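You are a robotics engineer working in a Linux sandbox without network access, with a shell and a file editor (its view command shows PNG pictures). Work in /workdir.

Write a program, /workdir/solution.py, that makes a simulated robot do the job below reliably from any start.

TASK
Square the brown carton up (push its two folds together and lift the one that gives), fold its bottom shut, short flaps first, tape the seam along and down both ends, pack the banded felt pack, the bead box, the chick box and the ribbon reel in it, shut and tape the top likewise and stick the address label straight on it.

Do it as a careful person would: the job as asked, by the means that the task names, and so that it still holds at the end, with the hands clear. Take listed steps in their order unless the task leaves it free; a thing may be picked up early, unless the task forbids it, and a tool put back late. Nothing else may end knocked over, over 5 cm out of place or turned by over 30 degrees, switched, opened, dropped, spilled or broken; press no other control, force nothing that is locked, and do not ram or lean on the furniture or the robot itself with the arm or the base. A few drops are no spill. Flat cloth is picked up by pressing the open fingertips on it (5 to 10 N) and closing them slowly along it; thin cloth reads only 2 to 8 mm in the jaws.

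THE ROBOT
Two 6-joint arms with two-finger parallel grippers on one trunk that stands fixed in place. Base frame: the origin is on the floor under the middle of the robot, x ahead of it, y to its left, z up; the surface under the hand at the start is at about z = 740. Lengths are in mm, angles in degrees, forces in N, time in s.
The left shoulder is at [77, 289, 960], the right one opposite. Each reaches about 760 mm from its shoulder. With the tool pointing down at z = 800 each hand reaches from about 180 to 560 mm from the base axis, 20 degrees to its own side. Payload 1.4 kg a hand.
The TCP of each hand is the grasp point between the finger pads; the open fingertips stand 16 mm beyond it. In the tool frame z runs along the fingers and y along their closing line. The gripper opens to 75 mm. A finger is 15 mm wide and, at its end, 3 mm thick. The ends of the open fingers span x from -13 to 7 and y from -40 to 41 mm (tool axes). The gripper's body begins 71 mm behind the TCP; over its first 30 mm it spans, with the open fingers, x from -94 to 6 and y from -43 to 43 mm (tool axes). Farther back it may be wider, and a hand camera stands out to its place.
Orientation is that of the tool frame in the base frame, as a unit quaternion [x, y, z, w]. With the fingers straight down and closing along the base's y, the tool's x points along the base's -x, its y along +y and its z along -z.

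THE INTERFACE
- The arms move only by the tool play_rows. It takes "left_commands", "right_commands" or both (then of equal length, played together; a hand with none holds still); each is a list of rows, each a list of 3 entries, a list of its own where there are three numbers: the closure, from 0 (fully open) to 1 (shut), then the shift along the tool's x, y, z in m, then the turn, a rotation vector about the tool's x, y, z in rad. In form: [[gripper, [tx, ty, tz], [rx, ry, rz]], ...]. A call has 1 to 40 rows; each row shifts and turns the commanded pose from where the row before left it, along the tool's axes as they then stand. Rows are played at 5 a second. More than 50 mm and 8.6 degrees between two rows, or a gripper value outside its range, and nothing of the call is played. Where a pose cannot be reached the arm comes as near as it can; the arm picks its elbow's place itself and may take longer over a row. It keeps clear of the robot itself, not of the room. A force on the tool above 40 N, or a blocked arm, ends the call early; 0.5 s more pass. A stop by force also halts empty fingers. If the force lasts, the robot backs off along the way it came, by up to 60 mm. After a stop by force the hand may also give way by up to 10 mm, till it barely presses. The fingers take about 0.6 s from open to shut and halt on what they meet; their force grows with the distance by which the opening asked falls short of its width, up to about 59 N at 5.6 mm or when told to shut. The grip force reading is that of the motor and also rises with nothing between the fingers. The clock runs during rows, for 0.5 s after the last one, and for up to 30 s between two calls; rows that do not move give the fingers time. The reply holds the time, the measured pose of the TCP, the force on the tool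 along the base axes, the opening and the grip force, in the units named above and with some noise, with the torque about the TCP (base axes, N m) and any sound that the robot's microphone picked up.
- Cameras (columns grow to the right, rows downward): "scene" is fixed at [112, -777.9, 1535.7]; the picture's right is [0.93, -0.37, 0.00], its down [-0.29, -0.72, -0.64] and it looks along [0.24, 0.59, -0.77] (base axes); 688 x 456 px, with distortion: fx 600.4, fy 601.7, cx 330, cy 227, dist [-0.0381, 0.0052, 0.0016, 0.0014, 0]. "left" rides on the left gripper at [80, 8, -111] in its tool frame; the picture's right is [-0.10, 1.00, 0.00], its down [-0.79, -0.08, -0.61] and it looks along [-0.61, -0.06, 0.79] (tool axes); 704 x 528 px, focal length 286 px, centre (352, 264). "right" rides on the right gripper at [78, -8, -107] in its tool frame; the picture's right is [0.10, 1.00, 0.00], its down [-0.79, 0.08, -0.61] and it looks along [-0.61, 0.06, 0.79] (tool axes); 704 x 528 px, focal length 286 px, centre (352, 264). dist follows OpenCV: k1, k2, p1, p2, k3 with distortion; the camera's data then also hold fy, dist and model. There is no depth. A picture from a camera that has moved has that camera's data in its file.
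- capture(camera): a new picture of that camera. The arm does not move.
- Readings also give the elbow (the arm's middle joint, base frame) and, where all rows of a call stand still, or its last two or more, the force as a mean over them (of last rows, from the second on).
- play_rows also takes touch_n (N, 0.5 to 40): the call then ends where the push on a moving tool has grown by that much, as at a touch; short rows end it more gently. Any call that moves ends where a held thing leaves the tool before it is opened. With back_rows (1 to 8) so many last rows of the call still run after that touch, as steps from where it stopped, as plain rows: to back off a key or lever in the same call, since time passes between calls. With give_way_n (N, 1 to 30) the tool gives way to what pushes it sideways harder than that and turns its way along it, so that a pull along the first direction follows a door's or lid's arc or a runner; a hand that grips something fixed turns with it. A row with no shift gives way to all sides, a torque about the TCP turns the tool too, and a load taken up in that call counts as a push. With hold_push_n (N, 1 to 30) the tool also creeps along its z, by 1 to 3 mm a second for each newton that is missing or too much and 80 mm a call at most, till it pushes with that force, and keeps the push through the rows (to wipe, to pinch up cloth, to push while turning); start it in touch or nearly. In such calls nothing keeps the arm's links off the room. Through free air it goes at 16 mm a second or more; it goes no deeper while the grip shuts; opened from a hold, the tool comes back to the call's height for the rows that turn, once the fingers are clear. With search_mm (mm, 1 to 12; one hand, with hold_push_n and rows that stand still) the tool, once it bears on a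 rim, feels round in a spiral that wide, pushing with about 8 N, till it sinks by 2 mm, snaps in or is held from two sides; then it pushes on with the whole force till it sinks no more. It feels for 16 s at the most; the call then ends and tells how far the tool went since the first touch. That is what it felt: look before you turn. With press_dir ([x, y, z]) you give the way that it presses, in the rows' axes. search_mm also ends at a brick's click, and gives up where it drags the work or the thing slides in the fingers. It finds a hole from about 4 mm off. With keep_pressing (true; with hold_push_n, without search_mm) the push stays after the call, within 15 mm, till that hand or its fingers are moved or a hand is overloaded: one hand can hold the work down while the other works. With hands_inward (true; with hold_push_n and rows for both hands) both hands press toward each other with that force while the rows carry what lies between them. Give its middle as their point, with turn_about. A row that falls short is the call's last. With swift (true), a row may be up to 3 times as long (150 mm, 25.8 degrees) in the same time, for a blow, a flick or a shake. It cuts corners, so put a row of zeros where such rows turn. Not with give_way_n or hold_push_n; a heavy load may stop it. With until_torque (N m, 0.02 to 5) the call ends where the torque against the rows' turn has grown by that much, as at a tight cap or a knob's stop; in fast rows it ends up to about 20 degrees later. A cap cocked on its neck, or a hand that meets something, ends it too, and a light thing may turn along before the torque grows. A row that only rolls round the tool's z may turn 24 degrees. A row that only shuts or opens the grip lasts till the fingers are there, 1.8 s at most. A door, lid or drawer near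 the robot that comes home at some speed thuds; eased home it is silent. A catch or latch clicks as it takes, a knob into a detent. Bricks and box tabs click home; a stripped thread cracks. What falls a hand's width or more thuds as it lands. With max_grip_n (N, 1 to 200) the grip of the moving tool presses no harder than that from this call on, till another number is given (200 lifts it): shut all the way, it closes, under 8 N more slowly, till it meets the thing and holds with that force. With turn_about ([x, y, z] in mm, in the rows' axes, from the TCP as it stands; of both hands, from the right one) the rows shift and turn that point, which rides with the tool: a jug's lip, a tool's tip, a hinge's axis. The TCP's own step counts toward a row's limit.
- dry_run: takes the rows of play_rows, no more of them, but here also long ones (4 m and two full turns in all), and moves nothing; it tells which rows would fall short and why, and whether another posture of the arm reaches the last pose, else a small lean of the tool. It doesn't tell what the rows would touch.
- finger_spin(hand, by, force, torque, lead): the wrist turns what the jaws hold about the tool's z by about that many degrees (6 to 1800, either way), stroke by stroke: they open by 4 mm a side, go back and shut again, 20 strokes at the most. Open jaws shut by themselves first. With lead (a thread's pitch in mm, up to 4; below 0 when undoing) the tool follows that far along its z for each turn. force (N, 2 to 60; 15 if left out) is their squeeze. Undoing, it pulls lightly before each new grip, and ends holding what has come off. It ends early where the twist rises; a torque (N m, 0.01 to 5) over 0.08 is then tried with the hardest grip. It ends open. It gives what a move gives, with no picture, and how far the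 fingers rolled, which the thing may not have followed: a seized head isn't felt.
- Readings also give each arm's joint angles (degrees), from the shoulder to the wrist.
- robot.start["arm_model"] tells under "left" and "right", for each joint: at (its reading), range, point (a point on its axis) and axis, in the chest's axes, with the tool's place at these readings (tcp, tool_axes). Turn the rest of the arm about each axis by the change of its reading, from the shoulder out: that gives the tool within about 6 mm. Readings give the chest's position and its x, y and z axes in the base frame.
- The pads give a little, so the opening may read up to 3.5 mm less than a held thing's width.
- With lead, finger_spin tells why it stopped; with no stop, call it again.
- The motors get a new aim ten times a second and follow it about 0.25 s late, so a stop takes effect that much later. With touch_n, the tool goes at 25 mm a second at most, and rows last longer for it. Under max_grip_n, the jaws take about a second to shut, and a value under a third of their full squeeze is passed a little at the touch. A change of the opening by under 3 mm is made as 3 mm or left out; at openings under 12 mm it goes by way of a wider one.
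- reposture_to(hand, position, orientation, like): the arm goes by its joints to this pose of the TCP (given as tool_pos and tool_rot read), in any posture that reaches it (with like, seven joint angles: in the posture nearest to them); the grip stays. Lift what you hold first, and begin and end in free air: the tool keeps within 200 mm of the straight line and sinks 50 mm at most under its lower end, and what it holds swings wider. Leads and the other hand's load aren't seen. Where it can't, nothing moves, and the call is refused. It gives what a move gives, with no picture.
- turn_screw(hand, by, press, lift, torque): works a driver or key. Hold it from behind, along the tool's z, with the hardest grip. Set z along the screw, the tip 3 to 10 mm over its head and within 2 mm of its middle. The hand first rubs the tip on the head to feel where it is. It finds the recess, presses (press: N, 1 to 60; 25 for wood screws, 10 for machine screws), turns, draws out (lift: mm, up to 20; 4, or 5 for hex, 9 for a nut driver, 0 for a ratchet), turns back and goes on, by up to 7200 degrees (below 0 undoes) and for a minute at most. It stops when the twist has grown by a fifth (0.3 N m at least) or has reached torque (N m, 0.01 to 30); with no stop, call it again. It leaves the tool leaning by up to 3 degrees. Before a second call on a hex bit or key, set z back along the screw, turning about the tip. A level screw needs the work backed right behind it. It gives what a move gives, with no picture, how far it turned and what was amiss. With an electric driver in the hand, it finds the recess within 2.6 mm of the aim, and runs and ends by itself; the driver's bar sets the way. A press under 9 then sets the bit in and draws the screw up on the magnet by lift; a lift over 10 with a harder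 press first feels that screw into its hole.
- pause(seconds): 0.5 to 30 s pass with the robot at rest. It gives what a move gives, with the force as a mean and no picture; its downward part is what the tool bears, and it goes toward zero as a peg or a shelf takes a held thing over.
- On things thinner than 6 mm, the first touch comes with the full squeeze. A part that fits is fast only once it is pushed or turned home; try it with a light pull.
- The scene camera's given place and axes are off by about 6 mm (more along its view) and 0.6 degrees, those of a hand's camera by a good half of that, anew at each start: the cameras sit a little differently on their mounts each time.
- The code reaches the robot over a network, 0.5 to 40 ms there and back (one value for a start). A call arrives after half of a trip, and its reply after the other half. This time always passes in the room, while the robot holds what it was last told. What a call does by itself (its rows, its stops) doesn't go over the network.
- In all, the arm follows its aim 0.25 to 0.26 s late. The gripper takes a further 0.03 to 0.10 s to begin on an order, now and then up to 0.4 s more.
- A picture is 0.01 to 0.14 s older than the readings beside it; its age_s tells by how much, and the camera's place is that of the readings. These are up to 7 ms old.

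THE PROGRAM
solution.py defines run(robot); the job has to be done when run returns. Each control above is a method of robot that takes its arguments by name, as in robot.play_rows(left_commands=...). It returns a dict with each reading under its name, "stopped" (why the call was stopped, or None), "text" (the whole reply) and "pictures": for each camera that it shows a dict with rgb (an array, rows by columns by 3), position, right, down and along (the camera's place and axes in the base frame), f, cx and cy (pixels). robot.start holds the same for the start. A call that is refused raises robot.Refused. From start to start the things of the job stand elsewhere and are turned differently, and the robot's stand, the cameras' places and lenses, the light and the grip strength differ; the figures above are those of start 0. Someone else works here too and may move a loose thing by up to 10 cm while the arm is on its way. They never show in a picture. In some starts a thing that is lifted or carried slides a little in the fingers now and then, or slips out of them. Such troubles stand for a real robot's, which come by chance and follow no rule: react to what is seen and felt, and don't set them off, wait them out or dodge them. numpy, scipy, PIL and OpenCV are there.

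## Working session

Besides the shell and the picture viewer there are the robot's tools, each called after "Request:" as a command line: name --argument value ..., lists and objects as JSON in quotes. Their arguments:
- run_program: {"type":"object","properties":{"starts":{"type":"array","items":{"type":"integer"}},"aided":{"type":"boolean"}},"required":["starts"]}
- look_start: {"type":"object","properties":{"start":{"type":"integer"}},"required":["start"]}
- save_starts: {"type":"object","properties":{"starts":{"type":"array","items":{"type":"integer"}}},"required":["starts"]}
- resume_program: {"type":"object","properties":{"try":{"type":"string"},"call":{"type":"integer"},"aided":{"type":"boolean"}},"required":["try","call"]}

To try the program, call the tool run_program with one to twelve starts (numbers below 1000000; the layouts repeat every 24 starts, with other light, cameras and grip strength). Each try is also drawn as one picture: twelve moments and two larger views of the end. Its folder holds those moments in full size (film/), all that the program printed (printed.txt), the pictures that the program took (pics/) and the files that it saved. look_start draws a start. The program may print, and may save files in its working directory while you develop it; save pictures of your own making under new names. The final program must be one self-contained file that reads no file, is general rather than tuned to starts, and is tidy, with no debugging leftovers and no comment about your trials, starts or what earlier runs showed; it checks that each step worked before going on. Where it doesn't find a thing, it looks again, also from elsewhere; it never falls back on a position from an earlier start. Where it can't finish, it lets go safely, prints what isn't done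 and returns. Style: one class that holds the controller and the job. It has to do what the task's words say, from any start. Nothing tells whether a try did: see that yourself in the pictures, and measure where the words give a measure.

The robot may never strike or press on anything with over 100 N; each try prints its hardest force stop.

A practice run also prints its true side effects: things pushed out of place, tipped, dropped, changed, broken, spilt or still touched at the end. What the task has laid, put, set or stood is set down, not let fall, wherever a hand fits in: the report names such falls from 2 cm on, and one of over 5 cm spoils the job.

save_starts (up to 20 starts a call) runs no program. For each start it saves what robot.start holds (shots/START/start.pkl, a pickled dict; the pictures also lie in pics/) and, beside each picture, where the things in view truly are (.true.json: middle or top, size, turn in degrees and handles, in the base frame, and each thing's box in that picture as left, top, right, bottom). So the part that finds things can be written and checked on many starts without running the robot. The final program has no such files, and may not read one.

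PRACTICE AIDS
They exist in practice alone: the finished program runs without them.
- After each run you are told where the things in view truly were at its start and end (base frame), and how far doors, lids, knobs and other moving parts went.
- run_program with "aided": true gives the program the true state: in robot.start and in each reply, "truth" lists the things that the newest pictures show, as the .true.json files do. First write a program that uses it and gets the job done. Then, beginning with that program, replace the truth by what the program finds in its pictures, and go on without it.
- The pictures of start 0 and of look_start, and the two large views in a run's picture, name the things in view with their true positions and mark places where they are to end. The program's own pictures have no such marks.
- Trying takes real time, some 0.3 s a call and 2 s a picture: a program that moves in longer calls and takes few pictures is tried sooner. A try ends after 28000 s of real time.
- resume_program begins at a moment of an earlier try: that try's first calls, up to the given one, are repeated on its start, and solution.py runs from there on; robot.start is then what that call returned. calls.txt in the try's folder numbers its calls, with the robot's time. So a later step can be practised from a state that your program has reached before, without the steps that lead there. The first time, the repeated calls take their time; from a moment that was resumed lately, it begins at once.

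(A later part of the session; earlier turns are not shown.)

```bash
cd /workdir; cat src/30_control.py
```

```text
class Packer:
    """The controller of both arms, and the job."""

    def __init__(self, robot):
        self.robot = robot
        self.reading = robot.start
        self.random = np.random.default_rng(0)
        self.calibration = {hand: np.zeros(15) for hand in SIDE}
        self.error = dict(self.calibration)
        self.white, self.places = {}, {}
        self.box = self.bends = self.inland = self.work = self.gun_home = self.gun_in_hand = self.gun_sight = None
        self.last_seen, self.lost, self.attempt, self.cramped = (None, None), [], 0, False
        self.aim = {hand: self.angles(hand) for hand in SIDE}
        self.sag = {hand: np.zeros(6) for hand in SIDE}
        self.opening = {hand: STROKE for hand in SIDE}
        self.held = dict.fromkeys(SIDE)
        self.load = dict.fromkeys(SIDE, NO_LOAD)
        self.blocks = {"table": (vec(500, 0, TABLE - 100), np.eye(3), vec(900, 1200, 100)),
                       "beam": (vec(50, 0, 820), np.eye(3), vec(115, 495, 55)), "mast": (vec(-20, 0, 1200), np.eye(3), vec(45, 45, 340))}

    # ------------------------------------------------------------------ kinematics

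    def angles(self, hand):
        """The arm's joint angles as they read now."""
        axes = Rotation.from_quat(self.reading[hand + "_tool_rot"]).as_matrix()
        fine = inverse(hand, np.array(self.reading[hand + "_tool_pos"], float), axes)
        coarse = np.delete(np.array(self.reading[hand + "_joint angles"], float), 2)
        return fine if np.abs(fine - coarse).max() < 1 else coarse

    def pose(self, hand, q=None, point=(0, 0, 0)):
        """Where a point of the tool truly is, and the tool's axes, at these joint readings or now."""
        q = self.angles(hand) if q is None else q
        position, axes = forward(hand, q + offsets(q, self.error[hand]))[:2]
        return position + self.error[hand][6:9] + apply(axes, point), axes

    def solve(self, hand, place, axes, point=(0, 0, 0)):
        """Joint readings that bring a point of the tool to a place."""
        position = place - apply(axes, point) - self.error[hand][6:9]
        q = inverse(hand, position, np.broadcast_to(axes, position.shape + (3,)))
        return q - offsets(q - self.error[hand][:6], self.error[hand])

    def jacobian(self, hand, q, point):
        """The point's motion (m) for a radian of each joint, one joint a row."""
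        position, axes, (shoulder, elbow, wrist, neck), link = forward(hand, q + offsets(q, self.error[hand]))
        place, side, across = position + apply(axes, point), SIDE[hand], link[..., 1]
        joints = ((-side * Z, vec(60, 300 * side, 0)), (across, shoulder), (across, elbow), (across, wrist),
                  (-side * link[..., 0], neck), (-side * axes[..., 2], neck))
        return np.stack([np.cross(axis, place - origin) for axis, origin in joints], -2) / 1000

    def loaded(self, hand, q, force, point):
        """The aim at which the soft arm stands at q while the point pushes with the force."""
        return q + np.degrees(apply(self.jacobian(hand, q, point), force) / STIFFNESS)

    def push(self, hand, point):
        """The force with which a point of the tool pushes, from how far the joints have given way."""
        q = self.angles(hand)
        weight = 1 / vec(6, 6, 6, 1, 1, 1)
        torque = STIFFNESS * np.radians(self.aim[hand] - self.sag[hand] - q)
        return np.linalg.lstsq(weight[:, None] * self.jacobian(hand, q, point), weight * torque, rcond=None)[0]

    # ------------------------------------------------------------------ planning

    def balls(self, hand, q, opening=None):
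        """Centres and radii of the balls that fill the hand, its load and the arm."""
        position, axes, (shoulder, elbow, wrist, neck), link = forward(hand, q + offsets(q, self.error[hand]))
        local = np.vstack([hand_balls(self.opening[hand] if opening is None else opening), self.load[hand]])
        arm = [neck + link @ vec(-63, 0, 0), neck + link @ vec(-55, 0, -45), wrist]
        arm += [wrist + (elbow - wrist) * share for share in (0.2, 0.4, 0.6, 0.8, 1)]
        arm += [elbow + (shoulder - elbow) * share for share in (0.25, 0.5)]
        centres = np.concatenate([position[..., None, :] + local[:, :3] @ np.swapaxes(axes, -1, -2),
                                  np.stack(arm, -2)], -2)
        return centres + self.error[hand][6:9], np.r_[local[:, 3], 36, 32, 42, [38] * 5, 40, 40]

    def clearance(self, hand, q, blocks, opening=None, touching=False):
        """The least gap to the blocks and to the robot; if the fingertips touch, the load may, and less counts as much near them.

        The robot keeps its hands off its beam as if they were open.
        """
        centres, radii = self.balls(hand, q, opening)
        gaps = block_gaps(centres, blocks) - radii
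        if touching:
            behind = 16 - hand_balls(0)[:, 2]
            fingers = gaps[..., :len(behind)]
            fingers[...] = np.where(behind < 5, 25, fingers * np.maximum(50 / behind, 1))
            gaps[..., len(behind):-10] = 25
        elbow, middle = centres[..., -3:-2, :], centres[..., -1:, :]
        upper_arm = elbow + (middle - elbow) * vec(0.8, 1.2, 1.6, 2, 2)[:, None] - times((0, 0, 0, 0, 55), Z)
        tips = self.pose(hand, q[..., None, :], OPEN_TIPS)[0]
        return np.min([gaps.min(-1), block_gaps(tips, [self.blocks["beam"]]).min(-1) - 5,
                       ball_gaps((centres[..., :-8, :], radii[:-8]), (upper_arm, np.full(5, 55)))], 0)

    def arms_gap(self, hand, q, other_q, opening=None, other_opening=None):
        return ball_gaps(self.balls(hand, q, opening), self.balls(OTHER[hand], other_q, other_opening))

    def surroundings(self, *without):
        return [block for name, block in self.blocks.items() if not name.startswith(without)]

    def forget(self, *names):
        self.blocks = {name: block for name, block in self.blocks.items() if not name.startswith(names)}

    def plan(self, hand, knots, point, opening, beside=None, rigid=False, touching=False):
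        """The best way through knots, each of which offers many poses for a point of the tool.

        A knot is a dict of place, axes, blocks and, if need be, force and dislike. A rigid way takes the same one
        of the poses at every knot. The other arm stands at beside, or goes through it knot by knot.
        """
        found = []
        for knot in knots:
            q = self.solve(hand, knot["place"], knot["axes"], point).reshape(-1, 6)
            room = np.minimum(margin(q), margin(self.loaded(hand, q, knot.get("force", 0 * Z), point)))
            found.append((q, np.where(room > 1.5, np.maximum(14 - room, 0) ** 2 / 25 + knot.get("dislike", 0), np.inf)))
        able = np.isfinite(sum(cost for _, cost in found)) if rigid else True
        total, trail = None, []
        for number, (knot, (q, cost)) in enumerate(zip(knots, found)):
            index = np.flatnonzero(able & np.isfinite(cost))
            gap = self.clearance(hand, q[index], knot["blocks"], opening, touching)
            index, cost = index[gap > 0], (cost[index] + np.maximum(22 - gap, 0) ** 3 / 700)[gap > 0]
            if beside is not None:
                other = beside["q"][number] if isinstance(beside, dict) else beside
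                gap = self.arms_gap(hand, q[index], other, opening, beside["opening"] if isinstance(beside, dict) else None)
                index, cost = index[gap > ARMS_APART], (cost + np.maximum(55 - gap, 0) ** 2 / 150)[gap > ARMS_APART]
            if not len(index):
                return None
            before = np.zeros(len(index), int)
            if total is not None:
                last, last_q = trail[-1][:2]
                a, b = q[index], last_q
                step = ((a * a).sum(1)[:, None] + (b * b).sum(1) - 2 * a @ b.T) / 300
                step = np.where(index[:, None] == last, step, np.inf if rigid else step + step ** 2 / 8 + 0.3) + total
                before, cost = step.argmin(1), cost + step.min(1)
            total = cost
            trail.append((index, q[index], before))
            if rigid:
                able = np.isin(np.arange(len(q)), index)
        choice, indices, way = total.argmin(), [], []
        for index, q, before in trail[::-1]:
            indices, way, choice = [index[choice]] + indices, [q[choice]] + way, before[choice]
        force = np.array([knot.get("force", 0 * Z) for knot in knots])
        return dict(q=np.array(way), aims=self.loaded(hand, np.array(way), force, point), index=indices[0],
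                    cost=total.min(), opening=opening)

    def plan_one(self, hand, what, knots, point, opening, **manner):
        way = self.plan(hand, knots, point, opening, self.angles(OTHER[hand]), **manner)
        if way is None:
            raise NoWay(f"the {hand} hand finds no way to {what}")
        return way

    def plan_both(self, what, tasks):
        """Ways for both hands that keep clear of each other; a task holds the arguments of plan."""
        pairs = []
        for hand in SIDE:
            first = self.plan(hand, **tasks[hand])
            second = first and self.plan(OTHER[hand], beside=first, **tasks[OTHER[hand]])
            if second:
                pairs.append({hand: first, OTHER[hand]: second})
        if not pairs:
            raise NoWay(f"the hands find no way to {what}")
        return min(pairs, key=lambda pair: sum(way["cost"] for way in pair.values()))

    def route(self, hand, goal, other_q, blocks, opening):
        """Knots of a way through free air from where the arm is to the goal, or None."""

        def gaps(q):
            return np.minimum(self.clearance(hand, q, blocks, opening), self.arms_gap(hand, q, other_q, opening) - ARMS_APART + 15)

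        def way_out(q):
            position, axes = self.pose(hand, q)
            ends = self.solve(hand, position + 55 * np.vstack([-axes[:, 2], Z, unit(self.random.normal(size=(60, 3)))]), axes)
            room = np.minimum(gaps(q + (ends - q) * vec(0.15, 0.3, 0.5, 1)[:, None, None]), 40).sum(0)
            return ends[np.argmax(np.where(margin(ends) > min(3, margin(q)), room, -np.inf))] if gaps(q) < 28 else q

        def rate(vias):
            knots = np.concatenate([np.broadcast_to(first, (len(vias), 1, 6)), vias, np.broadcast_to(last, (len(vias), 1, 6))], 1)
            legs = np.diff(knots, axis=1)
            gap = gaps(knots[:, :-1, None] + legs[:, :, None] * np.linspace(0, 1, 10, endpoint=False)[:, None])
            length = np.linalg.norm(legs * vec(2, 2, 1.5, 1, 1, 0.7), axis=-1)
            crowding = (np.maximum(35 - gap, 0) ** 2).mean(2) * (length + 3) / 150
            return (length + crowding).sum(1) + 30 * np.maximum(least + 8 - gap.min((1, 2)), 0)

        start = self.angles(hand)
        if gaps(blend([start, goal], np.linspace(0, 1, 60))).min() > min(28, gaps(np.array([start, goal])).min() - 1):
            return np.array([goal])
        first, last = way_out(start), way_out(goal)
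        least = min(10, gaps(np.array([first, last])).min() - 8)
        for attempt in range(6):
            vias = blend([first, last], vec(0.25, 0.5, 0.75))
            for spread in (22 + 8 * attempt, 20, 14, 14, 9, 9, 6, 6, 4):
                noise = self.random.normal(size=(32, 3, 6)) * 0.6 + self.random.normal(size=(32, 1, 6)) * 0.8
                noise *= self.random.random((32, 3, 1)) * (self.random.random((32, 1, 6)) < 0.7)
                trials = np.clip(np.vstack([[vias], vias + spread * noise]), LOWEST + 5, HIGHEST - 5)
                vias = trials[rate(trials).argmin()]
            knots = np.vstack([first, vias, last])
            if gaps(blend(knots, np.linspace(0, 4, 150))).min() > least:
                return np.vstack([knots, goal])
        return None

    # ------------------------------------------------------------------ moving

    def call(self, name, **arguments):
        reply = getattr(self.robot, name)(**arguments)
        self.reading = {**self.reading, "heard": None, **reply}
        return reply

    def play(self, ways, openings=None, mm=10.0, deg=3.0, **manner):
        """Take the arms' aims through knots, knot by knot together; tells whether they got through."""
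        for hand in ways:
            self.opening[hand] = (openings or {}).get(hand, self.opening[hand])
        knots = {hand: np.vstack([self.aim[hand], way]) for hand, way in ways.items()}
        count = max(len(way) for way in knots.values()) - 1
        fine = np.linspace(0, count, 24 * count + 1)
        effort = np.full(len(fine) - 1, 1e-4)
        for hand, way in knots.items():
            q = blend(way, fine * (len(way) - 1) / count)
            position, axes = forward(hand, q)[:2]
            effort = np.max([effort, np.linalg.norm(np.diff(position, axis=0), axis=1) / mm,
                             angle_between(axes[1:], axes[:-1]) / deg, np.abs(np.diff(q, axis=0)).max(1) / 10], 0)
        effort = np.r_[0, np.cumsum(effort)]
        steps = np.interp(np.linspace(0, effort[-1], int(np.ceil(effort[-1])) + 1), effort, fine)
        first = 0
        while first < len(steps) - 1:
            commands, ends = {}, {}
            for hand, way in knots.items():
                q = np.vstack([self.aim[hand], blend(way, steps[first + 1:first + 41] * (len(way) - 1) / count)])
                commands[hand + "_commands"], ends[hand] = self.rows(hand, q), q[-1]
            reading = self.call("play_rows", **commands, **manner)
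            if not reading["stopped"] and not any("out of reach" in key for key in reading):
                self.aim.update(ends)
                first += 40
                continue
            self.aim.update({hand: self.angles(hand) for hand in ways})
            slip = re.search(r"row (\d+) \((\w+) hand\): the held thing left", reading["stopped"] or "")
            if not slip or self.held.get(slip.group(2)):
                if slip:
                    name = self.lose(slip.group(2))
                    self.lost += [name] * (name in self.places)
                    raise Trouble(f"the {name} has slipped out of the fingers")
                return False
            first += int(slip.group(1)) - 1
        return True

    def rows(self, hand, q):
        """Rows of play_rows that lead through these joint angles."""
        position, axes = forward(hand, q)[:2]
        back = np.swapaxes(axes[:-1], 1, 2)
        shifts = apply(back, np.diff(position, axis=0)) / 1000
        turns = Rotation.from_matrix(back @ axes[1:]).as_rotvec()
        closure = float(1 - self.opening[hand] / STROKE)
        return [[closure, s.tolist(), t.tolist()] for s, t in zip(shifts, turns)]

    def hold(self, hand, name, grip=None, load=NO_LOAD):
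        """Note what a hand has taken; the grip is the thing's pose in the tool's frame, the load its balls."""
        self.held[hand], self.load[hand] = (name, grip), load
        self.forget(name)

    def lose(self, hand):
        """Note that a hand is empty again and tell what it held, which counts as being where it was till it has been seen."""
        name, _ = self.held[hand] or (None, None)
        self.held[hand], self.load[hand] = None, NO_LOAD
        if name in self.places:
            self.note(name, self.places[name])
        return name

    def let_go(self, hand, opening):
        self.lose(hand)
        self.jaws(hand, opening, max_grip_n=200)

    def jaws(self, hand, opening, **manner):
        """Open or shut the jaws and tell how wide they stand."""
        self.opening[hand] = opening
        row = [float(1 - opening / STROKE), [0, 0, 0], [0, 0, 0]]
        return self.call("play_rows", **{hand + "_commands": [row] * 2}, **manner)[hand + "_grip_width"]

    def travel(self, goals, openings=None, blocks=None, mm=40.0, deg=7.5):
        """Take one arm or both through free air to new joint angles."""
        blocks = blocks or self.surroundings()
        openings = {hand: (openings or {}).get(hand, self.opening[hand]) for hand in goals}
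        widest = {hand: max(openings[hand], self.opening[hand]) for hand in goals}
        for order in (list(goals), list(goals)[::-1])[:len(goals)]:
            places, ways = {hand: self.angles(hand) for hand in SIDE}, {}
            for hand in order:
                ways[hand] = self.route(hand, goals[hand], places[OTHER[hand]], blocks, widest[hand])
                places[hand] = goals[hand]
            if all(way is not None for way in ways.values()):
                break
        else:
            raise NoWay("there is no free way for the arms")
        moves = [{hand: way} for hand, way in ways.items()]
        if len(ways) == 2:
            both = [blend(np.vstack([self.aim[hand], ways[hand]]), np.linspace(0, len(ways[hand]), 40)) for hand in SIDE]
            if self.arms_gap("left", *both, widest["left"], widest["right"]).min() > ARMS_APART:
                moves = [ways]
        for move in moves:
            if not self.play(move, openings, mm, deg):
                raise Trouble("an arm was stopped on its way")

    def lift_off(self, hand, shift):
        position, axes = self.pose(hand)
        self.play({hand: self.solve(hand, position + np.array([10 * Z, shift]), axes) + self.sag[hand]}, mm=15)

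    def draw_back(self, hand):
        """Ease an arm and take it out of what it was at: back along its fingers, then up."""
        position, axes = self.pose(hand)
        way = self.solve(hand, position + np.vstack([0 * Z, 25 * (Z - axes[:, 2]) + times(range(0, 200, 25), Z)]), axes)
        clear = self.clearance(hand, way, self.surroundings()) > 25
        last = np.argmax(np.r_[clear[:-1] | (margin(way[1:]) < 2), True])
        self.play({hand: np.clip(way[:last + 1] + self.sag[hand], LOWEST + 0.3, HIGHEST - 0.3)}, mm=15)

    def park(self, *hands):
        goals = {hand: PARKED for hand in hands if np.abs(self.aim[hand] - PARKED).max() > 2}
        if goals:
            self.travel(goals)

    def arrive(self, ways, blocks=None):
        """Travel to the first knots of planned ways and learn how far the arms sag there."""
        self.travel({hand: way["q"][0] + self.sag[hand] for hand, way in ways.items()},
                    {hand: way["opening"] for hand, way in ways.items()}, blocks)
        for hand in ways:
            self.sag[hand] += 0.7 * (self.aim[hand] - self.angles(hand) - self.sag[hand])

    def best_hand(self, planner):
        """The cheaper of the two hands' ways."""
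        ways = {hand: planner(hand) for hand in SIDE}
        hand = min(SIDE, key=lambda hand: ways[hand]["cost"] if ways[hand] else np.inf)
        return {hand: ways[hand]}

    def begin(self, name, planner):
        ways = planner()
        if not all(ways.values()):
            raise NoWay(f"the hands find no way to the {name}")
        self.park(*[hand for hand in SIDE if hand not in ways and not self.held[hand]])
        self.arrive(ways)
        return ways

    def approach(self, name, planner):
        """Go to the start of ways to a thing and look at it from there; tells the ways for where it is then."""
        ways = self.begin(name, planner)
        for _ in range(4):
            before = self.corners(name)
            if not self.glance(name, ways):
                if "carton" in name:
                    raise Trouble("the carton isn't where it was")
                self.locate(name)
            elif name == "carton":
                return ways
            ways = self.begin(name, planner)
            if np.linalg.norm(self.corners(name) - before, axis=1).max() < 15:
                return ways
        raise Trouble(f"the {name} doesn't stay put")

    def settle(self, hand, q, mm=12.0, deg=4.0):
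        """Go to joint angles and make up once for how far the arm falls short of them."""
        for _ in range(2):
            self.play({hand: [q + self.sag[hand]]}, mm=mm, deg=deg)
            self.sag[hand] = self.sag[hand] + 0.8 * (q - self.angles(hand))

    def follow(self, ways, knots, mm=8.0, deg=3.0, trim=None, opening=None):
        """Go through some knots of planned ways, with their forces."""
        aims = {hand: np.clip(way["aims"][list(knots)] + self.sag[hand] + (trim or {}).get(hand, 0), LOWEST + 0.3, HIGHEST - 0.3)
                for hand, way in ways.items()}
        if not self.play(aims, None if opening is None else dict.fromkeys(ways, opening), mm, deg):
            raise Trouble("an arm was stopped at its work")

    def track(self, ways, knots, trim=None, gain=0.8, most=14.0, **manner):
        """Follow planned ways knot by knot, making up for forces that differ from the planned ones."""
        trim = trim or {hand: np.zeros(6) for hand in ways}
        for number in knots:
            self.follow(ways, [number], trim=trim, **manner)
            for hand, way in ways.items():
                if np.linalg.norm(self.push(hand, TIP)) < most:
                    trim[hand] = trim[hand] + gain * (way["q"][number] - self.angles(hand))
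        return trim
```

```bash
cd /workdir; cat src/35_look.py src/38_room.py
```

```text
    # ------------------------------------------------------------------ seeing

    def view(self, hand):
        """A new picture; the table in the camera's first one sets what counts as white."""
        picture = self.call("capture", camera=hand)["pictures"][hand]
        if hand not in self.white:
            view = View(hand, self.angles(hand), picture, 1)
            colours = view.sample(view.rgb, view.pixels(MAP[60:130, 60:250], self.error[hand])).reshape(-1, 3)
            colours = colours[np.ptp(colours, axis=1) < 0.22 * colours.max(1)]
            self.white[hand] = np.median(colours[colours.sum(1) > 0.7 * np.percentile(colours.sum(1), 80)], 0)
        return View(hand, self.angles(hand), picture, self.white[hand])

    def from_above(self, views, masks, height):
        """A map of the share of the views in whose masks each spot at a height above the table lies."""
        votes, seen, points = 0, 0.02, MAP + height * Z
        for view, mask in zip(views, masks):
            pixels = view.pixels(points, self.error[view.hand])
            sight = view.camera(self.error[view.hand])[0] - points
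            weight = unit(sight)[..., 2] ** 4 * np.nan_to_num(view.sample(mask | (1 - view.hidden()), pixels))
            votes, seen = votes + weight * np.nan_to_num(view.sample(mask, pixels)), seen + weight
        return np.float32(votes / seen)

    def search(self, views, name):
        """Places and turns at which a thing's colour shows from above, the best first."""
        model, scores = rigid_model(name, (0, 0, 0)), []
        top = max(centre[2] + np.abs(axes[2]) @ half for centre, axes, half in model["shape"](model["guess"]))
        share = self.from_above(views, [view.patches(model["colour"]) for view in views], top - TABLE - 3)
        grid = np.stack(np.meshgrid(*[np.arange(-80, 81) * MAP_STEP] * 2, 0, indexing="ij"), -1)[:, :, 0]
        for deg in TURNS[name]:
            gaps = block_gaps(grid, [footprint(block) for block in model["shape"]((0, 0, deg))])
            inside, ring = gaps < 2, (gaps > 8) & (gaps < 30)
            scores.append(cv2.filter2D(share, -1, inside / inside.sum() - 0.7 * ring / ring.sum(), borderType=cv2.BORDER_CONSTANT))
        scores = np.array(scores)
        for _ in range(3):
            way, *cell = np.unravel_index(scores.argmax(), scores.shape)
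            yield vec(*MAP[tuple(cell)][:2], TURNS[name][way])
            scores[:, np.linalg.norm(MAP - MAP[tuple(cell)], axis=-1) < 70] = -1

    def fit(self, views, models, slack, gates=GATES, hints=()):
        """Fit things to the outlines in some views, and with them the errors of the arms that took the views.

        A model holds a colour, a function that gives blocks, a guess of its arguments and how far they may be off.
        Gates tell, in falling order, by how many pixels an outline may miss. A hint gives residuals of an arm's errors.
        Tells for each thing its arguments and how many points of outline agree with it.
        """
        hands = {view.hand for view in views}
        state = {**{name: model["guess"] for name, model in models.items()}, **{hand: self.error[hand] for hand in hands}}
        guess, spread = {**state, **self.calibration}, {**{name: model["spread"] for name, model in models.items()}, **dict.fromkeys(hands, slack)}
        edges = {name: [view.outline(model["colour"]) for view in views] for name, model in models.items()}
        owner = {name: np.repeat(np.arange(len(views)), [edge.shape[1] for edge in edges[name]]) for name in models}
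        edges = {name: np.concatenate(edges[name], 1) for name in models}

        def misses(state, chosen, side=0):
            origins, axes = (np.array(part) for part in zip(*[view.camera(state[view.hand]) for view in views]))
            return [views[0].focal * ray_gaps(origins[owner[name][some]], apply(axes[owner[name][some]], edges[name][side, some]),
                                              models[name]["shape"](state[name])) for name, some in chosen.items()]

        def residuals(state):
            return np.concatenate([weights * np.concatenate(misses(state, chosen))] + [hint(state) for hint in hints]
                                  + [(state[key] - guess[key]) / spread[key] for key in state])

        every = {name: np.arange(len(owner[name])) for name in models}
        for gate in gates:
            chosen, weights = {}, []
            for name, miss, outer in zip(models, misses(state, every), misses(state, every, 1)):
                some = np.flatnonzero((np.abs(miss) < 2.5 * gate) & (outer - miss > 0.5))
                chosen[name] = some = some[::1 + len(some) // 500]
                trust = 1 / (1 + (miss[some] / gate) ** 2) ** 2
                total = np.bincount(owner[name][some], trust, len(views))[owner[name][some]]
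                weights.append(np.sqrt(trust * np.minimum(8 / total, 0.5)) / max(0.7, gate / 6))
            weights, free = np.concatenate(weights), [(key, step) for key in state for step in np.diag(spread[key]) if step.max() > 0.02]
            now = residuals(state)
            slopes = np.array([residuals({**state, key: state[key] + step / 100}) - now for key, step in free]).T * 100
            for (key, step), amount in zip(free, np.linalg.lstsq(slopes, -now, rcond=None)[0]):
                state[key] = state[key] + amount * step
        self.error = {**self.error, **{hand: state[hand] for hand in hands}}
        return {name: (state[name], np.sum((np.abs(miss) < 1.5) & (outer - miss > 0.5)))
                for name, miss, outer in zip(models, misses(state, every), misses(state, every, 1))}

    def match(self, views, colour, blocks):
        """How well blocks agree with the views, up to 1: their colour fills them and ends at their outline."""
        pixels = np.stack(np.meshgrid(np.arange(3, 704, 5), np.arange(3, 528, 5)), -1).reshape(-1, 2)
        counts = np.zeros((2, 2))
        for view in views:
            origin, axes = view.camera(self.error[view.hand])
            gaps = view.focal * ray_gaps(origin[None], view.rays(pixels) @ axes.T, blocks)
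            filled, plain, hidden = (image[pixels[:, 1], pixels[:, 0]] for image in (view.patches(colour), view.mask(colour), view.hidden()))
            shown = (hidden == 0) | (plain == 1)
            for row, (zone, right) in enumerate((((-12 < gaps) & (gaps < -2), filled), ((2 < gaps) & (gaps < 12), 1 - plain))):
                counts[row] += right[zone & shown].sum(), (zone & shown).sum()
        return (counts[:, 0] / (counts[:, 1] + 3)).sum() - 1

    def best_fit(self, views, model, shifts, slack=0 * SLACK):
        """Fit a thing from several guesses; tells how well the best fit matches, and its arguments."""
        fits = []
        for shift in shifts:
            guess = model["guess"] + np.pad(shift, (0, len(model["guess"]) - 3))
            self.error = {**self.error, **{view.hand: self.calibration[view.hand] for view in views}}
            arguments, count = self.fit(views, {"thing": {**model, "guess": guess}}, slack + 0.001)["thing"]
            fits.append((count, arguments, self.error))
        _, arguments, self.error = max(fits, key=lambda fit: fit[0])
        return self.match(views, model["colour"], model["shape"](arguments)), arguments

    def find(self, views, name):
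        """Search the whole table for a thing; tells how well it matches, and its place."""
        turns = (0, 45, 90, 135) if name.endswith("box") else (0,)
        fits = []
        for place in self.search(views, name):
            fits.append(self.best_fit(views, rigid_model(name, place), [deg * Z for deg in turns]))
            if fits[-1][0] > FAIR_MATCH:
                break
        return max(fits, key=lambda fit: fit[0])

    def right_way_round(self, views, place):
        """The flat carton's outline is the same after half a turn, but the slots between its flaps lie off its middle."""
        other = vec(*place[:2] + 2 * HALF_WIDTH * heading(place[2])[:2], place[2] + 180)
        across, along = combinations((-100, -85, -70, 70, 85, 100), range(34, 47, 2))
        slots = np.column_stack([along, across, 10 + 0 * along]).reshape(6, -1, 3)

        def darkness(place):
            origin, axes = on_table(place)
            values = np.vstack([view.sample(view.value, view.pixels(origin + slots @ axes.T, self.error[view.hand])) for view in views])
            return np.nanmedian(values.min(1) / values.max(1))

        return min((place, other), key=darkness)

    def note(self, name, place):
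        self.places[name] = place
        self.blocks.update(bulk(name, place))

    def expect(self, box, upper, lower, skew=0.0):
        """Note the opened carton's pose, the angles of its flaps and its skew."""
        self.box, self.bends = box, np.r_[skew, upper, lower]
        self.forget("carton")
        self.blocks.update({f"carton {number}": block for number, block in enumerate(placed(panels(skew, upper, lower), *box))})

    def model(self, name):
        return carton_model(self.box, self.bends) if name == "carton" else rigid_model(name, self.places[name])

    def adopt(self, name, arguments):
        if name == "carton":
            centre, axes = self.box
            self.expect((vec(*arguments[:2], centre[2]), turn(Z, arguments[2]) @ axes), arguments[4:8], arguments[8:], arguments[3])
        else:
            self.note(name, arguments)
        if "carton" in name:
            self.last_seen = self.box, self.bends

    def recall(self, box, bends):
        """Take the carton to be as it was at some time, flat or opened, and tell by which name it goes then."""
        if box:
            self.expect(box, bends[1:5], bends[5:], bends[0])
            return "carton"
        self.box = self.bends = None
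        self.forget("carton")
        self.note("flat carton", self.places["flat carton"])
        return "flat carton"

    def corners(self, name):
        """Points that move with a thing."""
        model = self.model(name)
        return np.array([centre for centre, _, _ in model["shape"](model["guess"])[:4]])

    def overview(self, target, hands=SIDE, slant=1.0):
        """Views of a spot from afar, one from each hand that is free."""
        sight, tasks = ATTITUDES @ SIGHT, {}
        for hand in hands:
            if not self.held[hand]:
                wish = unit(slant * (0.5 * X - 0.8 * SIDE[hand] * Y) - 1.4 * Z)
                place = target - 340 * sight
                dislike = 40 * (1 - sight @ wish) + ((self.solve(hand, place, ATTITUDES, CAMERA) - PARKED) ** 2).sum(1) / 2500
                tasks[hand] = dict(knots=[dict(place=place, axes=ATTITUDES, dislike=dislike, blocks=self.surroundings())],
                                   point=CAMERA, opening=STROKE)
        ways = self.plan_both("look", tasks) if len(tasks) == 2 else {
            hand: self.plan_one(hand, "look", **task) for hand, task in tasks.items()}
        self.arrive(ways)
        return [self.view(hand) for hand in ways]

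    def glance(self, name, hands):
        """Look at a thing from where the hands are; tells whether it shows near its place."""
        views, model = [self.view(hand) for hand in hands], self.model(name)
        score, arguments = self.best_fit(views, {**model, "spread": np.minimum(model["spread"], 3)}, [0 * Z], SLACK)
        if score < GOOD_MATCH:
            score, arguments = self.best_fit(views, model, [0 * Z], SLACK)
        if name == "carton":
            self.error = dict(self.calibration)
            return score > FAIR_MATCH and np.abs(arguments - model["guess"])[:3] @ vec(1, 1, 2) < 20
        if score > FAIR_MATCH:
            self.note(name, arguments)
        return score > FAIR_MATCH

    def spot(self, views, name):
        """Look for a thing in some views, near its place first; tells how well it matches, and its model's arguments."""
        model = self.model(name)
        score, arguments = self.best_fit(views, model, [0 * Z])
        if score < GOOD_MATCH + 0.1 * (name == "carton"):
            other = self.best_fit(views, model, SHIFTS) if name == "carton" else self.find(views, name)
            score, arguments = other if other[0] > score + 0.03 else (score, arguments)
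        return score, self.right_way_round(views, arguments) if name == "flat carton" and score > GOOD_MATCH else arguments

    def locate(self, name):
        """Look for a thing from afar, at last from all round, and tell the views that show it.

        The carton may be as it is expected to be, or still as it was last seen.
        """
        target, states = self.corners(name).mean(0), [(self.box, self.bends)]
        if "carton" in name and self.last_seen[1] is not self.bends:
            states.append(self.last_seen)
        for look in (lambda: self.overview(target), lambda: self.overview(target, slant=0.3), self.tour):
            with suppress(Trouble):
                views, found = look(), []
                for state in states:
                    if not found or found[0][0] < SURE_MATCH:
                        found.append((*self.spot(views, self.recall(*state) if "carton" in name else name), state))
                score, arguments, state = max(found, key=lambda fit: fit[0])
                good = score > (FAIR_MATCH if name in GOODS else GOOD_MATCH - 0.1 * ("carton" not in name))
                if "carton" in name:
                    name = self.recall(*(state if good else states[0]))
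                if good:
                    self.adopt(name, arguments)
                    return views
        raise Trouble(f"the {name} can't be found as it should be")

    def on_top(self, views):
        """Maps, one for each view, of how strong the colour of the carton's top is, in steps of 2 mm from its middle."""
        centre, axes = self.box
        grid = np.stack(np.meshgrid(np.arange(-104, 105, 2), np.arange(-74, 75, 2), HALF_HEIGHT + CARD / 2, indexing="ij"), -1)[:, :, 0]
        return np.array([view.sample(view.saturation, view.pixels(centre + grid @ axes.T, self.error[view.hand])) for view in views])

    def tour(self, scatter=0.0):
        """Views of the whole table from both hands."""
        views = []
        for hand in ("right", "left"):
            self.park(OTHER[hand])
            for q in SURVEY[hand] + scatter * self.random.normal(size=np.shape(SURVEY[hand])):
                if margin(q) > 1 and self.clearance(hand, q, self.surroundings()) > 5:
                    with suppress(Trouble):
                        self.travel({hand: q}, {hand: self.opening[hand] if self.held[hand] else STROKE})
                        views.append(self.view(hand))
        return views

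    def survey(self, views):
        """Find all things, and with them the errors of both arms."""
        hints = [fingertip_hint([view for view in views if view.hand == hand]) for hand in SIDE]
        name = "flat carton"
        place = self.fit(views, {name: rigid_model(name, next(self.search(views, name)))}, UNKNOWN, GATES, hints)[name][0]
        self.calibration = self.error
        models = {name: rigid_model(name, self.right_way_round(views, place))}
        models.update({name: rigid_model(name, self.find(views, name)[1]) for name in TURNS if name not in models})
        self.calibration = dict.fromkeys(SIDE, np.zeros(15))
        for name, (place, _) in self.fit(views, models, UNKNOWN, GATES[2:], hints).items():
            self.note(name, place)
        self.calibration = self.error
        bare = self.from_above(views, [np.uint8((view.saturation < 0.12) & (view.value > 0.55)) for view in views], 0) > 0.6
        covered = block_gaps(MAP, [footprint(block) for name, place in self.places.items() for block in bulk(name, place).values()]) < 0
        top = cv2.morphologyEx(np.uint8(bare | covered), cv2.MORPH_CLOSE, np.ones((15, 15)))
        self.inland = MAP_STEP * cv2.distanceTransform(np.pad(top, 1), cv2.DIST_L2, 5)[1:-1, 1:-1]
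        return {name: self.match(views, model["colour"], model["shape"](self.places[name])) for name, model in models.items()}

    # ------------------------------------------------------------------ making room

    def ashore(self, block):
        """How far a level block stays from the table's edge; beyond it, zero."""
        cells = np.round((spots(block) - MAP[0, 0])[:, :2] / MAP_STEP).astype(int)
        return self.inland[tuple(np.clip(cells, 0, vec(*self.inland.shape).astype(int) - 1).T)].min()

    def gap(self, names, zones):
        """How far some things stay from some zones."""
        return min(block_gaps(spots(block), zones).min() for name in names for block in bulk(name, self.places[name]).values())

    def work_zones(self, work):
        """Where the opened carton stands while it is shut, is turned over, and stands while it is packed."""
        return [patch((*work, WORK_AZIMUTH), -135, 135, 100), patch((*work, 0), -125, 115, 95), patch(PACKING, -125, 125, 95)]

    def flat_zones(self, goal):
        """Where the flat carton and the fingers go as it is drawn to a place, squared there and taken to be shut."""
        start, squared = self.places["flat carton"], vec(*goal[:2] + SLIDE * heading(goal[2])[:2], goal[2])
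        return ([patch(between(start, goal, share), -110, 260, 124) for share in np.linspace(0.1, 1, 6)] + [patch(goal, -145, 290, 25)]
                + [patch(place, -115, 115, 120) for place in np.linspace(squared, (*self.work, WORK_AZIMUTH - 180), 4)[:3]])

    def choose_work(self, best):
        """The place near the best one for both hands at which the carton has the most room while it is shut."""

        def dislike(work):
            zones = self.work_zones(work)
            return (np.linalg.norm((work - best) / vec(12, 30)) ** 2 + np.maximum(25 - self.gap(["feeder"], zones), 0) / 3
                    + (self.ashore(patch((*work, WORK_AZIMUTH), -100, 100, 65)) == 0) * (450 - work[0]) / 5
                    + sum(self.gap([name], zones) < 0 for name in GOODS if name in self.blocks))

        self.work = min(best + np.column_stack(combinations((-10, 0, 10), range(-45, 31, 15))), key=dislike)

    def awkwardness(self, goal):
        """How ill a place suits the squaring: for the arms' reach, the table's edge and the things that are in the way."""
        steps = [(2, 0, 0, 14, 0), (2, 18, 1, 0, 0), (30, 6, 0, 0, 0), (80, 4, 0, 0, 0), (105, 4, 0, 0, SLIDE)]
        ways, zones = self.squaring(on_table(goal), steps, dict.fromkeys(SIDE, 0)), self.flat_zones(goal)
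        fixed = self.surroundings("table", "carton", *GOODS)
        shortfalls = [(16 - margin(way["aims"]).min()) / 5 for way in ways.values()]
        shortfalls += [(20 - self.clearance(hand, way["q"], fixed, way["opening"]).min()) / 8 for hand, way in ways.items()]
        shortfalls += [(15 - self.gap(["feeder", "gun"], zones)) / 6, (15 - self.gap(["feeder"], [patch(goal, SLIDE - 195, 0, 124)])) / 6,
                       (370 - goal[0]) / 15, 3 * (self.ashore(patch(goal, -125, 270, 70)) == 0)]
        return (np.maximum(shortfalls, 0) ** 2).sum()

    def squaring_place(self, leeway):
        """The flat carton's own place if that is nearly as good as the best one near it, else the best one."""
        place = self.places["flat carton"]
        best = min(np.column_stack(combinations(range(350, 451, 20), range(-240, -89, 25), (-96, -90))),
                   key=lambda goal: self.awkwardness(goal) + np.linalg.norm(goal - place) / 100 + np.linalg.norm(goal - FLAT_PLACE) / 70
                   + 0.7 * sum(self.gap([name], self.flat_zones(goal)) < 10 for name in GOODS))
        near = np.linalg.norm((place - best) * vec(1, 1, 2)) < 4 * leeway
        return place if near or self.awkwardness(place) < self.awkwardness(best) + leeway else best

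    def free_places(self, name, zones, near):
        """Places for a thing that lie clear of the zones and of the other things, the roomiest and nearest first."""
        others = [footprint(block) for block in self.surroundings("table", name)]
        x, y, azimuth = combinations(np.arange(200, 620, 15), np.arange(-110, 380, 15), range(-90, 90, 30))
        points = np.column_stack([x, y, 0 * x + TABLE])[:, None] + spots((0 * Z, np.eye(3), GOODS[name])) @ np.swapaxes(turn(Z, azimuth), 1, 2)
        room = block_gaps(points, others).min(1)
        free = block_gaps(points, others + zones).min(1) > 20
        dislike = np.maximum(55 - room, 0) / 8 + np.hypot(x - near[0], y - near[1]) / 60
        for index in np.flatnonzero(free)[np.argsort(dislike[free])]:
            place = vec(x[index], y[index], azimuth[index])
            if self.ashore(bulk(name, place)[name]) > 14:
                yield place

    def tidy(self, zones):
        for name in sorted(GOODS, key=lambda name: self.places[name][1]):
            self.achieve(f"move the {name} out of the way", lambda: self.move_thing(name, self.free_places(name, zones, STORE)),
                         lambda: self.gap([name], zones) >= 8)

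    def plan_drag(self, poses, arms, push=7, above=50):
        """Ways on which both hands press on a face, far apart, and draw it along; a function gives its middle and axes."""
        steps = [(0, above, 0), (0, 4, 0), *[(share, 0, push) for share in (0, 0.33, 0.67, 1)], (1, 4, 0), (1, above, 0)]
        tools, blocks, choices = ATTITUDES[ATTITUDES[:, 2, 2] < -cos(30)], self.surroundings("carton", "table"), []
        for arm in arms:
            arm = arm * np.sign((poses(0.33)[1] @ arm)[1])
            with suppress(Trouble):
                choices.append(self.plan_both("draw the carton", {hand: dict(point=TIP, opening=0, touching=True, knots=[
                    press_knot(poses(share)[0] + poses(share)[1] @ (height * Z + SIDE[hand] * arm), Z, force, blocks, tools)
                    for share, height, force in steps]) for hand in SIDE}))
                choices[-1]["left"]["cost"] += (200 - np.linalg.norm(arm)) / 4
        return min(choices, key=lambda ways: sum(way["cost"] for way in ways.values()), default={"left": None})

    def draw_flat(self, goal):
        def place(share):
            start = self.places["flat carton"]
            return between(start, goal, share * 45 / max(abs(goal[2] - start[2]), 45))

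        def face(share):
            origin, axes = on_table(place(share))
            return origin + axes @ vec(HALF_WIDTH, 0, 7), axes

        self.follow(self.approach("flat carton", lambda: self.plan_drag(face, DRAG_ARMS)), range(1, 8))
        self.note("flat carton", place(1))
        self.locate("flat carton")

    def make_room(self):
        """Move the goods that are in the way, and draw the flat carton to where the hands can square it."""
        self.choose_work(WORK)
        for leeway in (2.5, 2.5, 3, 4, 6, 8):
            goal = self.squaring_place(leeway)
            self.tidy(self.work_zones(self.work) + self.flat_zones(goal))
            if goal is self.places["flat carton"]:
                return
            self.draw_flat(goal)
        raise Trouble("the flat carton doesn't come to where it has room")
```

```bash
cd /workdir; cat src/60_fold.py src/80_pack.py src/27_goods.py src/25_gun.py
```

```text
    # ------------------------------------------------------------------ folding the flaps

    def approach_flaps(self, what, knots, opening, touching=True):
        """Bring both hands to the start of ways whose knots a function gives for each of them."""
        self.bring(self.work, WORK_AZIMUTH)
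        return self.approach("carton", lambda: self.plan_both(what, {
            hand: dict(knots=knots(hand), point=TIP, opening=opening, touching=touching) for hand in SIDE}))

    def see_flaps(self, upper):
        self.expect(self.box, upper, self.bends[5:], self.bends[0])
        return self.locate("carton")

    def fold_short(self):
        """Both hands hook the short flaps and draw them in against each other, so that the carton stays put.

        A skew carton is pushed near its sharp corners, which squares it as the flaps go in.
        """
        steps = ((-12, 0, 45), (-12, 0, 0), (0, 1, 0), (12, 2, 0), (28, 4, 0), (45, 4.5, 0), (62, 4.5, 0),
                 (80, 4.5, 0), (94, 4.5, 0), (70, 1, 0), (42, 0, 0), (38, 0, 30))

        def knots(hand):
            blocks = self.surroundings("carton") + open_carton(self.box, {"far": -3, "near": -3})
            return [hook_knot(self.box, hand, deg, 55, force, blocks, 30, 0.9 * self.bends[0], rise) for deg, force, rise in steps]

        ways = self.approach_flaps("fold the short flaps", knots, 30)
        self.track(ways, range(1, 9), gain=0.5, most=9)
        self.call("pause", seconds=2)
        self.follow(ways, range(9, len(steps)), mm=15)
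        self.see_flaps((48, 48, 0, 0))

    def crease_short(self):
        """Each hand pinches a short flap far down toward its wall, so that it stays level when it springs back."""
        wide, narrow = 66, 26
        steps = ((-52, 0), (-25, 0.5), (0, 3), (14, 4.5), (26, 4.5), (40, 4.5))

        def knots(hand):
            blocks = self.surroundings("carton") + open_carton(self.box, {"far": 0, "near": 0})[2:]
            return [pinch_knot(self.box, hand, (narrow - CARD) / 2, *step, blocks) for step in steps]

        ways = self.approach_flaps("crease the short flaps", knots, wide, touching=False)
        trim = self.track(ways, range(1, 5))
        trim = self.track(ways, [5, 5], trim, opening=narrow)
        short = max(self.pose(hand, point=TIP)[0][2] - self.pose(hand, way["q"][5], TIP)[0][2] for hand, way in ways.items())
        self.call("pause", seconds=22)
        self.track(ways, [4], trim, opening=wide)
        self.follow(ways, [2, 1, 0], mm=15)
        if short > 15:
            raise Trouble("a short flap didn't go down")
        self.see_flaps((90, 90, 0, 0))

    def fold_long(self):
        """Both hands push the long flaps down together and hold them till they have taken a set."""
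        steps = ((-22, 58, 0), (-6, 58, 0), (5, 58, 2), (13, 59, 4), (21, 60, 5), (30, 61, 5), (40, 61, 5),
                 (50, 60, 5), (62, 57, 5), (75, 54, 5.5), (88, 50, 6), (62, 57, 0), (35, 61, 0), (10, 70, 0))

        def knots(hand):
            return [fold_knot(self.box, {"left": "far", "right": "near"}[hand], deg, radius, force, self.surroundings("carton")
                              + open_carton(self.box, dict(zip(FLAPS, (90, 90, max(deg, 0), max(deg, 0)))))) for deg, radius, force in steps]

        ways = self.approach_flaps("fold the long flaps", knots, 0)
        self.track(ways, range(1, 11))
        self.call("pause", seconds=15)
        self.follow(ways, range(11, len(steps)), mm=15)
        self.see_flaps((90, 90, 47, 47))

    # ------------------------------------------------------------------ the goods

    def plan_pick(self, hand, name, place, lean):
        """A way down to a thing, which the jaws take across its width; the hand leans by so much at the most."""
        centre, axes, half = bulk(name, place)[name]
        slanted = lean > 0
        tilt, roll, spin, aside = combinations(np.arange(-lean, lean + 1, 4), (-10, 0, 10) if slanted else (0,), spins(half),
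                                               (-1, 0, 1) if slanted and half[0] > half[1] else (0,))
        tool = axes @ turn(Z, spin) @ DOWN @ turn(Y, tilt) @ turn(X, roll)
        tip = TIP + times(np.where(half[0] > half[1], 4, -1), X)
        depth = np.minimum(13 + np.abs(roll) / 2 + np.abs(tilt) / 10, 2 * half[2] - 5 - np.abs(roll) / 2 - 10 * np.abs(sin(tilt)))
        place = centre + times(half[2] - depth, Z) + times(aside * (half[0] - 17), axes[:, 0])
        knots = [dict(place=place + times(height, unit(Z - tool[:, :, 2])), axes=tool, blocks=self.surroundings(name),
                      dislike=np.abs(tilt) / 6 + np.abs(roll) / 3 + 6 * np.abs(aside)) for height in (80, 40, 0)]
        return self.plan(hand, knots, tip, min(2 * half[1] + 22, STROKE), PARKED, rigid=True, touching=True)

    def pick(self, hand, name, lean):
        """Take a thing and lift it."""
        way = self.approach(name, lambda: {hand: self.plan_pick(hand, name, self.places[name], lean)})[hand]
        centre, axes, half = self.blocks[name]
        self.follow({hand: way}, [1], mm=15)
        self.settle(hand, way["q"][2])
        position, tool = self.pose(hand)
        squeeze, give = (9, 18) if name == "felt pack" else (20, 8)
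        if not -give < self.jaws(hand, 0, max_grip_n=squeeze) - 2 * half[1] < 4:
            self.let_go(hand, way["opening"])
            self.follow({hand: way}, [1, 0], mm=20)
            raise Trouble(f"the fingers missed the {name}")
        point, held = tool.T @ (centre - position) * vec(1, 0, 1), frame(tool[2] * vec(1, 0, 1), X + 0.01 * Z)
        balls = filled(half)
        self.hold(hand, name, (point, held), np.column_stack([point + balls[:, :3] @ held.T, balls[:, 3]]))
        self.follow({hand: way}, [1, 0], mm=20)

    def plan_set(self, hand, name, grip, place):
        """A way on which a held thing comes down on the table."""
        (point, held), (centre, axes, half) = grip, bulk(name, place)[name]
        knots = [dict(place=centre + height * Z, axes=axes @ turn(Z, spins(half)) @ held.T, blocks=self.surroundings("table"))
                 for height in (70, 20, 0)]
        return self.plan(hand, knots, point, 2 * half[1] + 14, self.angles(OTHER[hand]), rigid=True)

    def move_thing(self, name, places):
        """Take a thing to the first of some places that the hand can reach."""
        hand, = self.best_hand(lambda hand: self.plan_pick(hand, name, self.places[name], MOST_LEAN))
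        self.pick(hand, name, MOST_LEAN)
        self.set_down(hand, places)

    def set_down(self, hand, places):
        name, grip = self.held[hand]
        for place in chain(places, [self.places[name]]):
            way = self.plan_set(hand, name, grip, place)
            if way:
                break
        else:
            raise Trouble(f"there is no room for the {name}")
        self.arrive({hand: {**way, "opening": 0}})
        self.follow({hand: way}, [1], mm=15)
        self.settle(hand, way["q"][2])
        self.let_go(hand, way["opening"])
        self.note(name, place)
        self.follow({hand: way}, [1, 0], mm=20)

    def plan_stow(self, box, name, grip):
        """A way on which the right hand lowers a thing into the carton.

        The short flaps will sweep both ends of the carton, so the things lie in two stacks across its middle. The
        hand nearly fills the carton; it leans so as to reach the sides.
        """
        (centre, axes), (point, held), half = box, grip, GOODS[name]
        side, out, under = STOWAGE[name]
        floor = TABLE + FLOOR + (2 * GOODS[under][2] if under else 0)
        last = axes @ turn(X, side * 18) @ frame(-Z, -X)
        place = vec(*centre[:2], floor + 3 + np.abs(last[2] @ held) @ half) + axes @ vec(6, side * out, 0) - last @ (point * Z)
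        blocks = self.surroundings("carton") + open_carton(box, dict.fromkeys(FLAPS, 0))
        knots = []
        for height in (205, 170, 135, 105, 80, 60, 40, 22, 0):
            pitch, ahead, back, rise = combinations(np.arange(0, height / 5 + 1, 5), np.arange(0, height / 6 + 1, 8),
                                                    np.linspace(0, min(5 + height / 3, out), 4), (0,) if height else (0, 3, 6, 9, 12))
            knots.append(dict(place=place + times(height + rise, Z) + times(ahead, axes[:, 0]) - times(side * back, axes[:, 1]),
                              axes=axes @ turn(X, side * 18) @ turn(Y, -pitch) @ frame(-Z, -X), blocks=blocks,
                              dislike=rise / 3 + 3 * back * (height == 0)))
        way = self.plan("right", knots, 0 * Z, 2 * half[1] + 7, PARKED)
        return way and {**way, "opening": 0}

    def stow(self):
        name, grip = self.held["right"]
        ways = self.approach("carton", lambda: {"right": self.plan_stow(self.box, name, grip)})
        self.follow(ways, [1, 2], mm=16)
        trim = self.track(ways, range(3, 9), gain=0.5, most=4, mm=12)
        self.let_go("right", 2 * GOODS[name][1] + 7)
        self.forget(name)
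        self.follow(ways, range(7, -1, -1), trim=trim, mm=16)

    def handovers(self, name):
        """Places beside the carton from which the right hand can take a thing upright."""
        for y, x, azimuth in zip(*combinations((-40, -70, -10, 20), (400, 370, 430), (-20, -45, 5, 30, -70))):
            if self.ashore(bulk(name, (x, y, azimuth))[name]) > 10 and self.plan_pick("right", name, (x, y, azimuth), 0):
                yield vec(x, y, azimuth)

    def shows_inside(self, name, view):
        """Whether a thing's colour shows inside the open carton."""
        pixels = np.argwhere(view.mask(name))[:, ::-1]
        origin, axes = view.camera(self.error[view.hand])
        rays = view.rays(pixels) @ axes.T
        rim = origin + times((self.box[0][2] + HALF_HEIGHT - origin[2]) / rays[:, 2], rays)
        return (np.abs((rim - self.box[0]) @ self.box[1]) < OUTSIDE + 5 * Z).all(1).sum() > 120

    def look_inside(self, name):
        self.park("left")
        return self.shows_inside(name, *self.overview(self.box[0] + 20 * Z, ["right"], 0))

    def pack(self, name):
        if self.attempt and self.look_inside(name):
            return self.forget(name)
        self.bring(PACKING[:2], PACKING[2])
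        for _ in range(3):
            if not self.plan_pick("right", name, self.places[name], 0):
                self.move_thing(name, chain(self.handovers(name), self.free_places(name, [], WORK)))
        self.pick("right", name, 0)
        self.stow()
        if not (self.shows_inside(name, self.view("right")) or self.look_inside(name)):
            self.note(name, self.places[name])
            raise Trouble(f"the {name} doesn't show in the carton")


# The goods: half their sizes, and for each its side of the carton, how far out it lies and what it lies on.
GOODS = {"felt pack": vec(55.5, 26.5, 13), "bead box": vec(35, 22.5, 14), "chick box": vec(42.5, 20, 17.5),
         "ribbon reel": vec(27, 27, 12)}
STOWAGE = {"felt pack": (1, 31, None), "bead box": (1, 35, "felt pack"), "chick box": (-1, 37, None),
           "ribbon reel": (-1, 33, "chick box")}
FLOOR, MOST_LEAN, STORE = 7.0, 52, vec(370, 130)
DOWN = frame(-Z, X)


def filled(half):
    """Balls (x, y, z, radius) that fill a flat block."""
    reach = half[:2] - half[2]
    x, y = combinations(np.linspace(-reach[0], reach[0], 4), (-reach[1], reach[1]))
    return np.column_stack([x, y, 0 * x, 0 * x + half[2]])


def spins(half):
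    """The turns after which a thing lies as before."""
    return np.arange(0, 360, 15 if half[0] == half[1] else 180)


# The label: how far the fingertips reach on to it, how much its free part droops, and its place on the carton.
PINCH, DROOP, LABEL_SPOT = 14.0, 13.0, vec(0, -28, HALF_HEIGHT + CARD / 2)
LABEL_BALLS = np.array([(x, y, z, 22) for x in (-25, 25) for y, z in ((0, 40), (-12, 95), (12, 95))], float)


def label_knot(label, grips, pitch, place, blocks):
    """A knot at which the fingertips hold the label by its faces, at a place in its level axes; the jaws slope down."""
    centre, axes = label
    return dict(place=centre + apply(axes, place), axes=axes @ turn(X, -pitch) @ grips, blocks=blocks)


# The tape gun, in axes that start at its roller: x to its nose, y to the side of its roll, z up as it lies.
ROLLER, GUN_HEIGHT, GUN_WEIGHT = 12.0, 29.0, 3.3
ON_WALL, ON_TOP = OUTSIDE[0] + ROLLER, HALF_HEIGHT + CARD / 2 + ROLLER
ROLL, GUN_MASS, GUN_GIVE = vec(-102, 58, 0), vec(-120, 60, -10), vec(1.1, 0, 0.3)
GUN_BALLS = np.array([(0, 0, z, ROLLER) for z in (-14, 0, 14)]
                     + [(ROLL[0] + 39 * cos(a), ROLL[1] + 39 * sin(a), z, 14) for a in range(0, 360, 30) for z in (-12, 12)]
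                     + [(x, 32, 0, 16) for x in (-175, -210, -245, -280)]
                     + [(x, y, -26, 3) for x, y in ((-25, 0), (-55, 3), (-90, 5), (-125, 12), (-160, 15), (-25, 25), (-160, 70))])
TAPING_GRIP = vec(-178, 32, -7), frame(vec(sin(15), 0, -cos(15)), X)


def gun_blocks(gun):
    origin, axes = gun
    return {**{f"gun roll {number}": block for number, block in enumerate(disc(origin + axes @ ROLL, 53, GUN_HEIGHT))},
            "gun nose": (origin + axes @ vec(-72, 22, 0), axes, vec(86, 36, GUN_HEIGHT)),
            "gun handle": (origin + axes @ vec(-228, 32, 0), axes, vec(68, 10, 16))}


def lying_gun(place):
    return vec(*place[:2], TABLE + GUN_HEIGHT), turn(Z, place[2])


def rolling(tilt):
    """The axes of the gun as it rolls along x; at no tilt its nose points down."""
    nose, side = vec(sin(tilt), 0, -cos(tilt)), vec(-cos(tilt), 0, -sin(tilt))
    return np.column_stack([nose, side, np.cross(nose, side)])


def hold_knot(box, height, force, blocks):
    """A knot at which the open fingertips press both long flaps down."""
    centre, axes = box
    tilt, side, swivel = combinations(range(-50, 51, 10), (1, -1), (-20, 0, 20))
    tool = turn(Z, swivel) @ frame(times(sin(tilt), axes[:, 0]) - times(cos(tilt), Z), times(side, axes[:, 0]))
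    return dict(place=centre + times(HALF_HEIGHT + CARD / 2 + height + 7.5 * np.abs(tool[:, 2, 0]), Z), axes=tool,
                force=-force * Z, blocks=blocks, dislike=(tilt / 40) ** 2 + (swivel / 20) ** 2)
```

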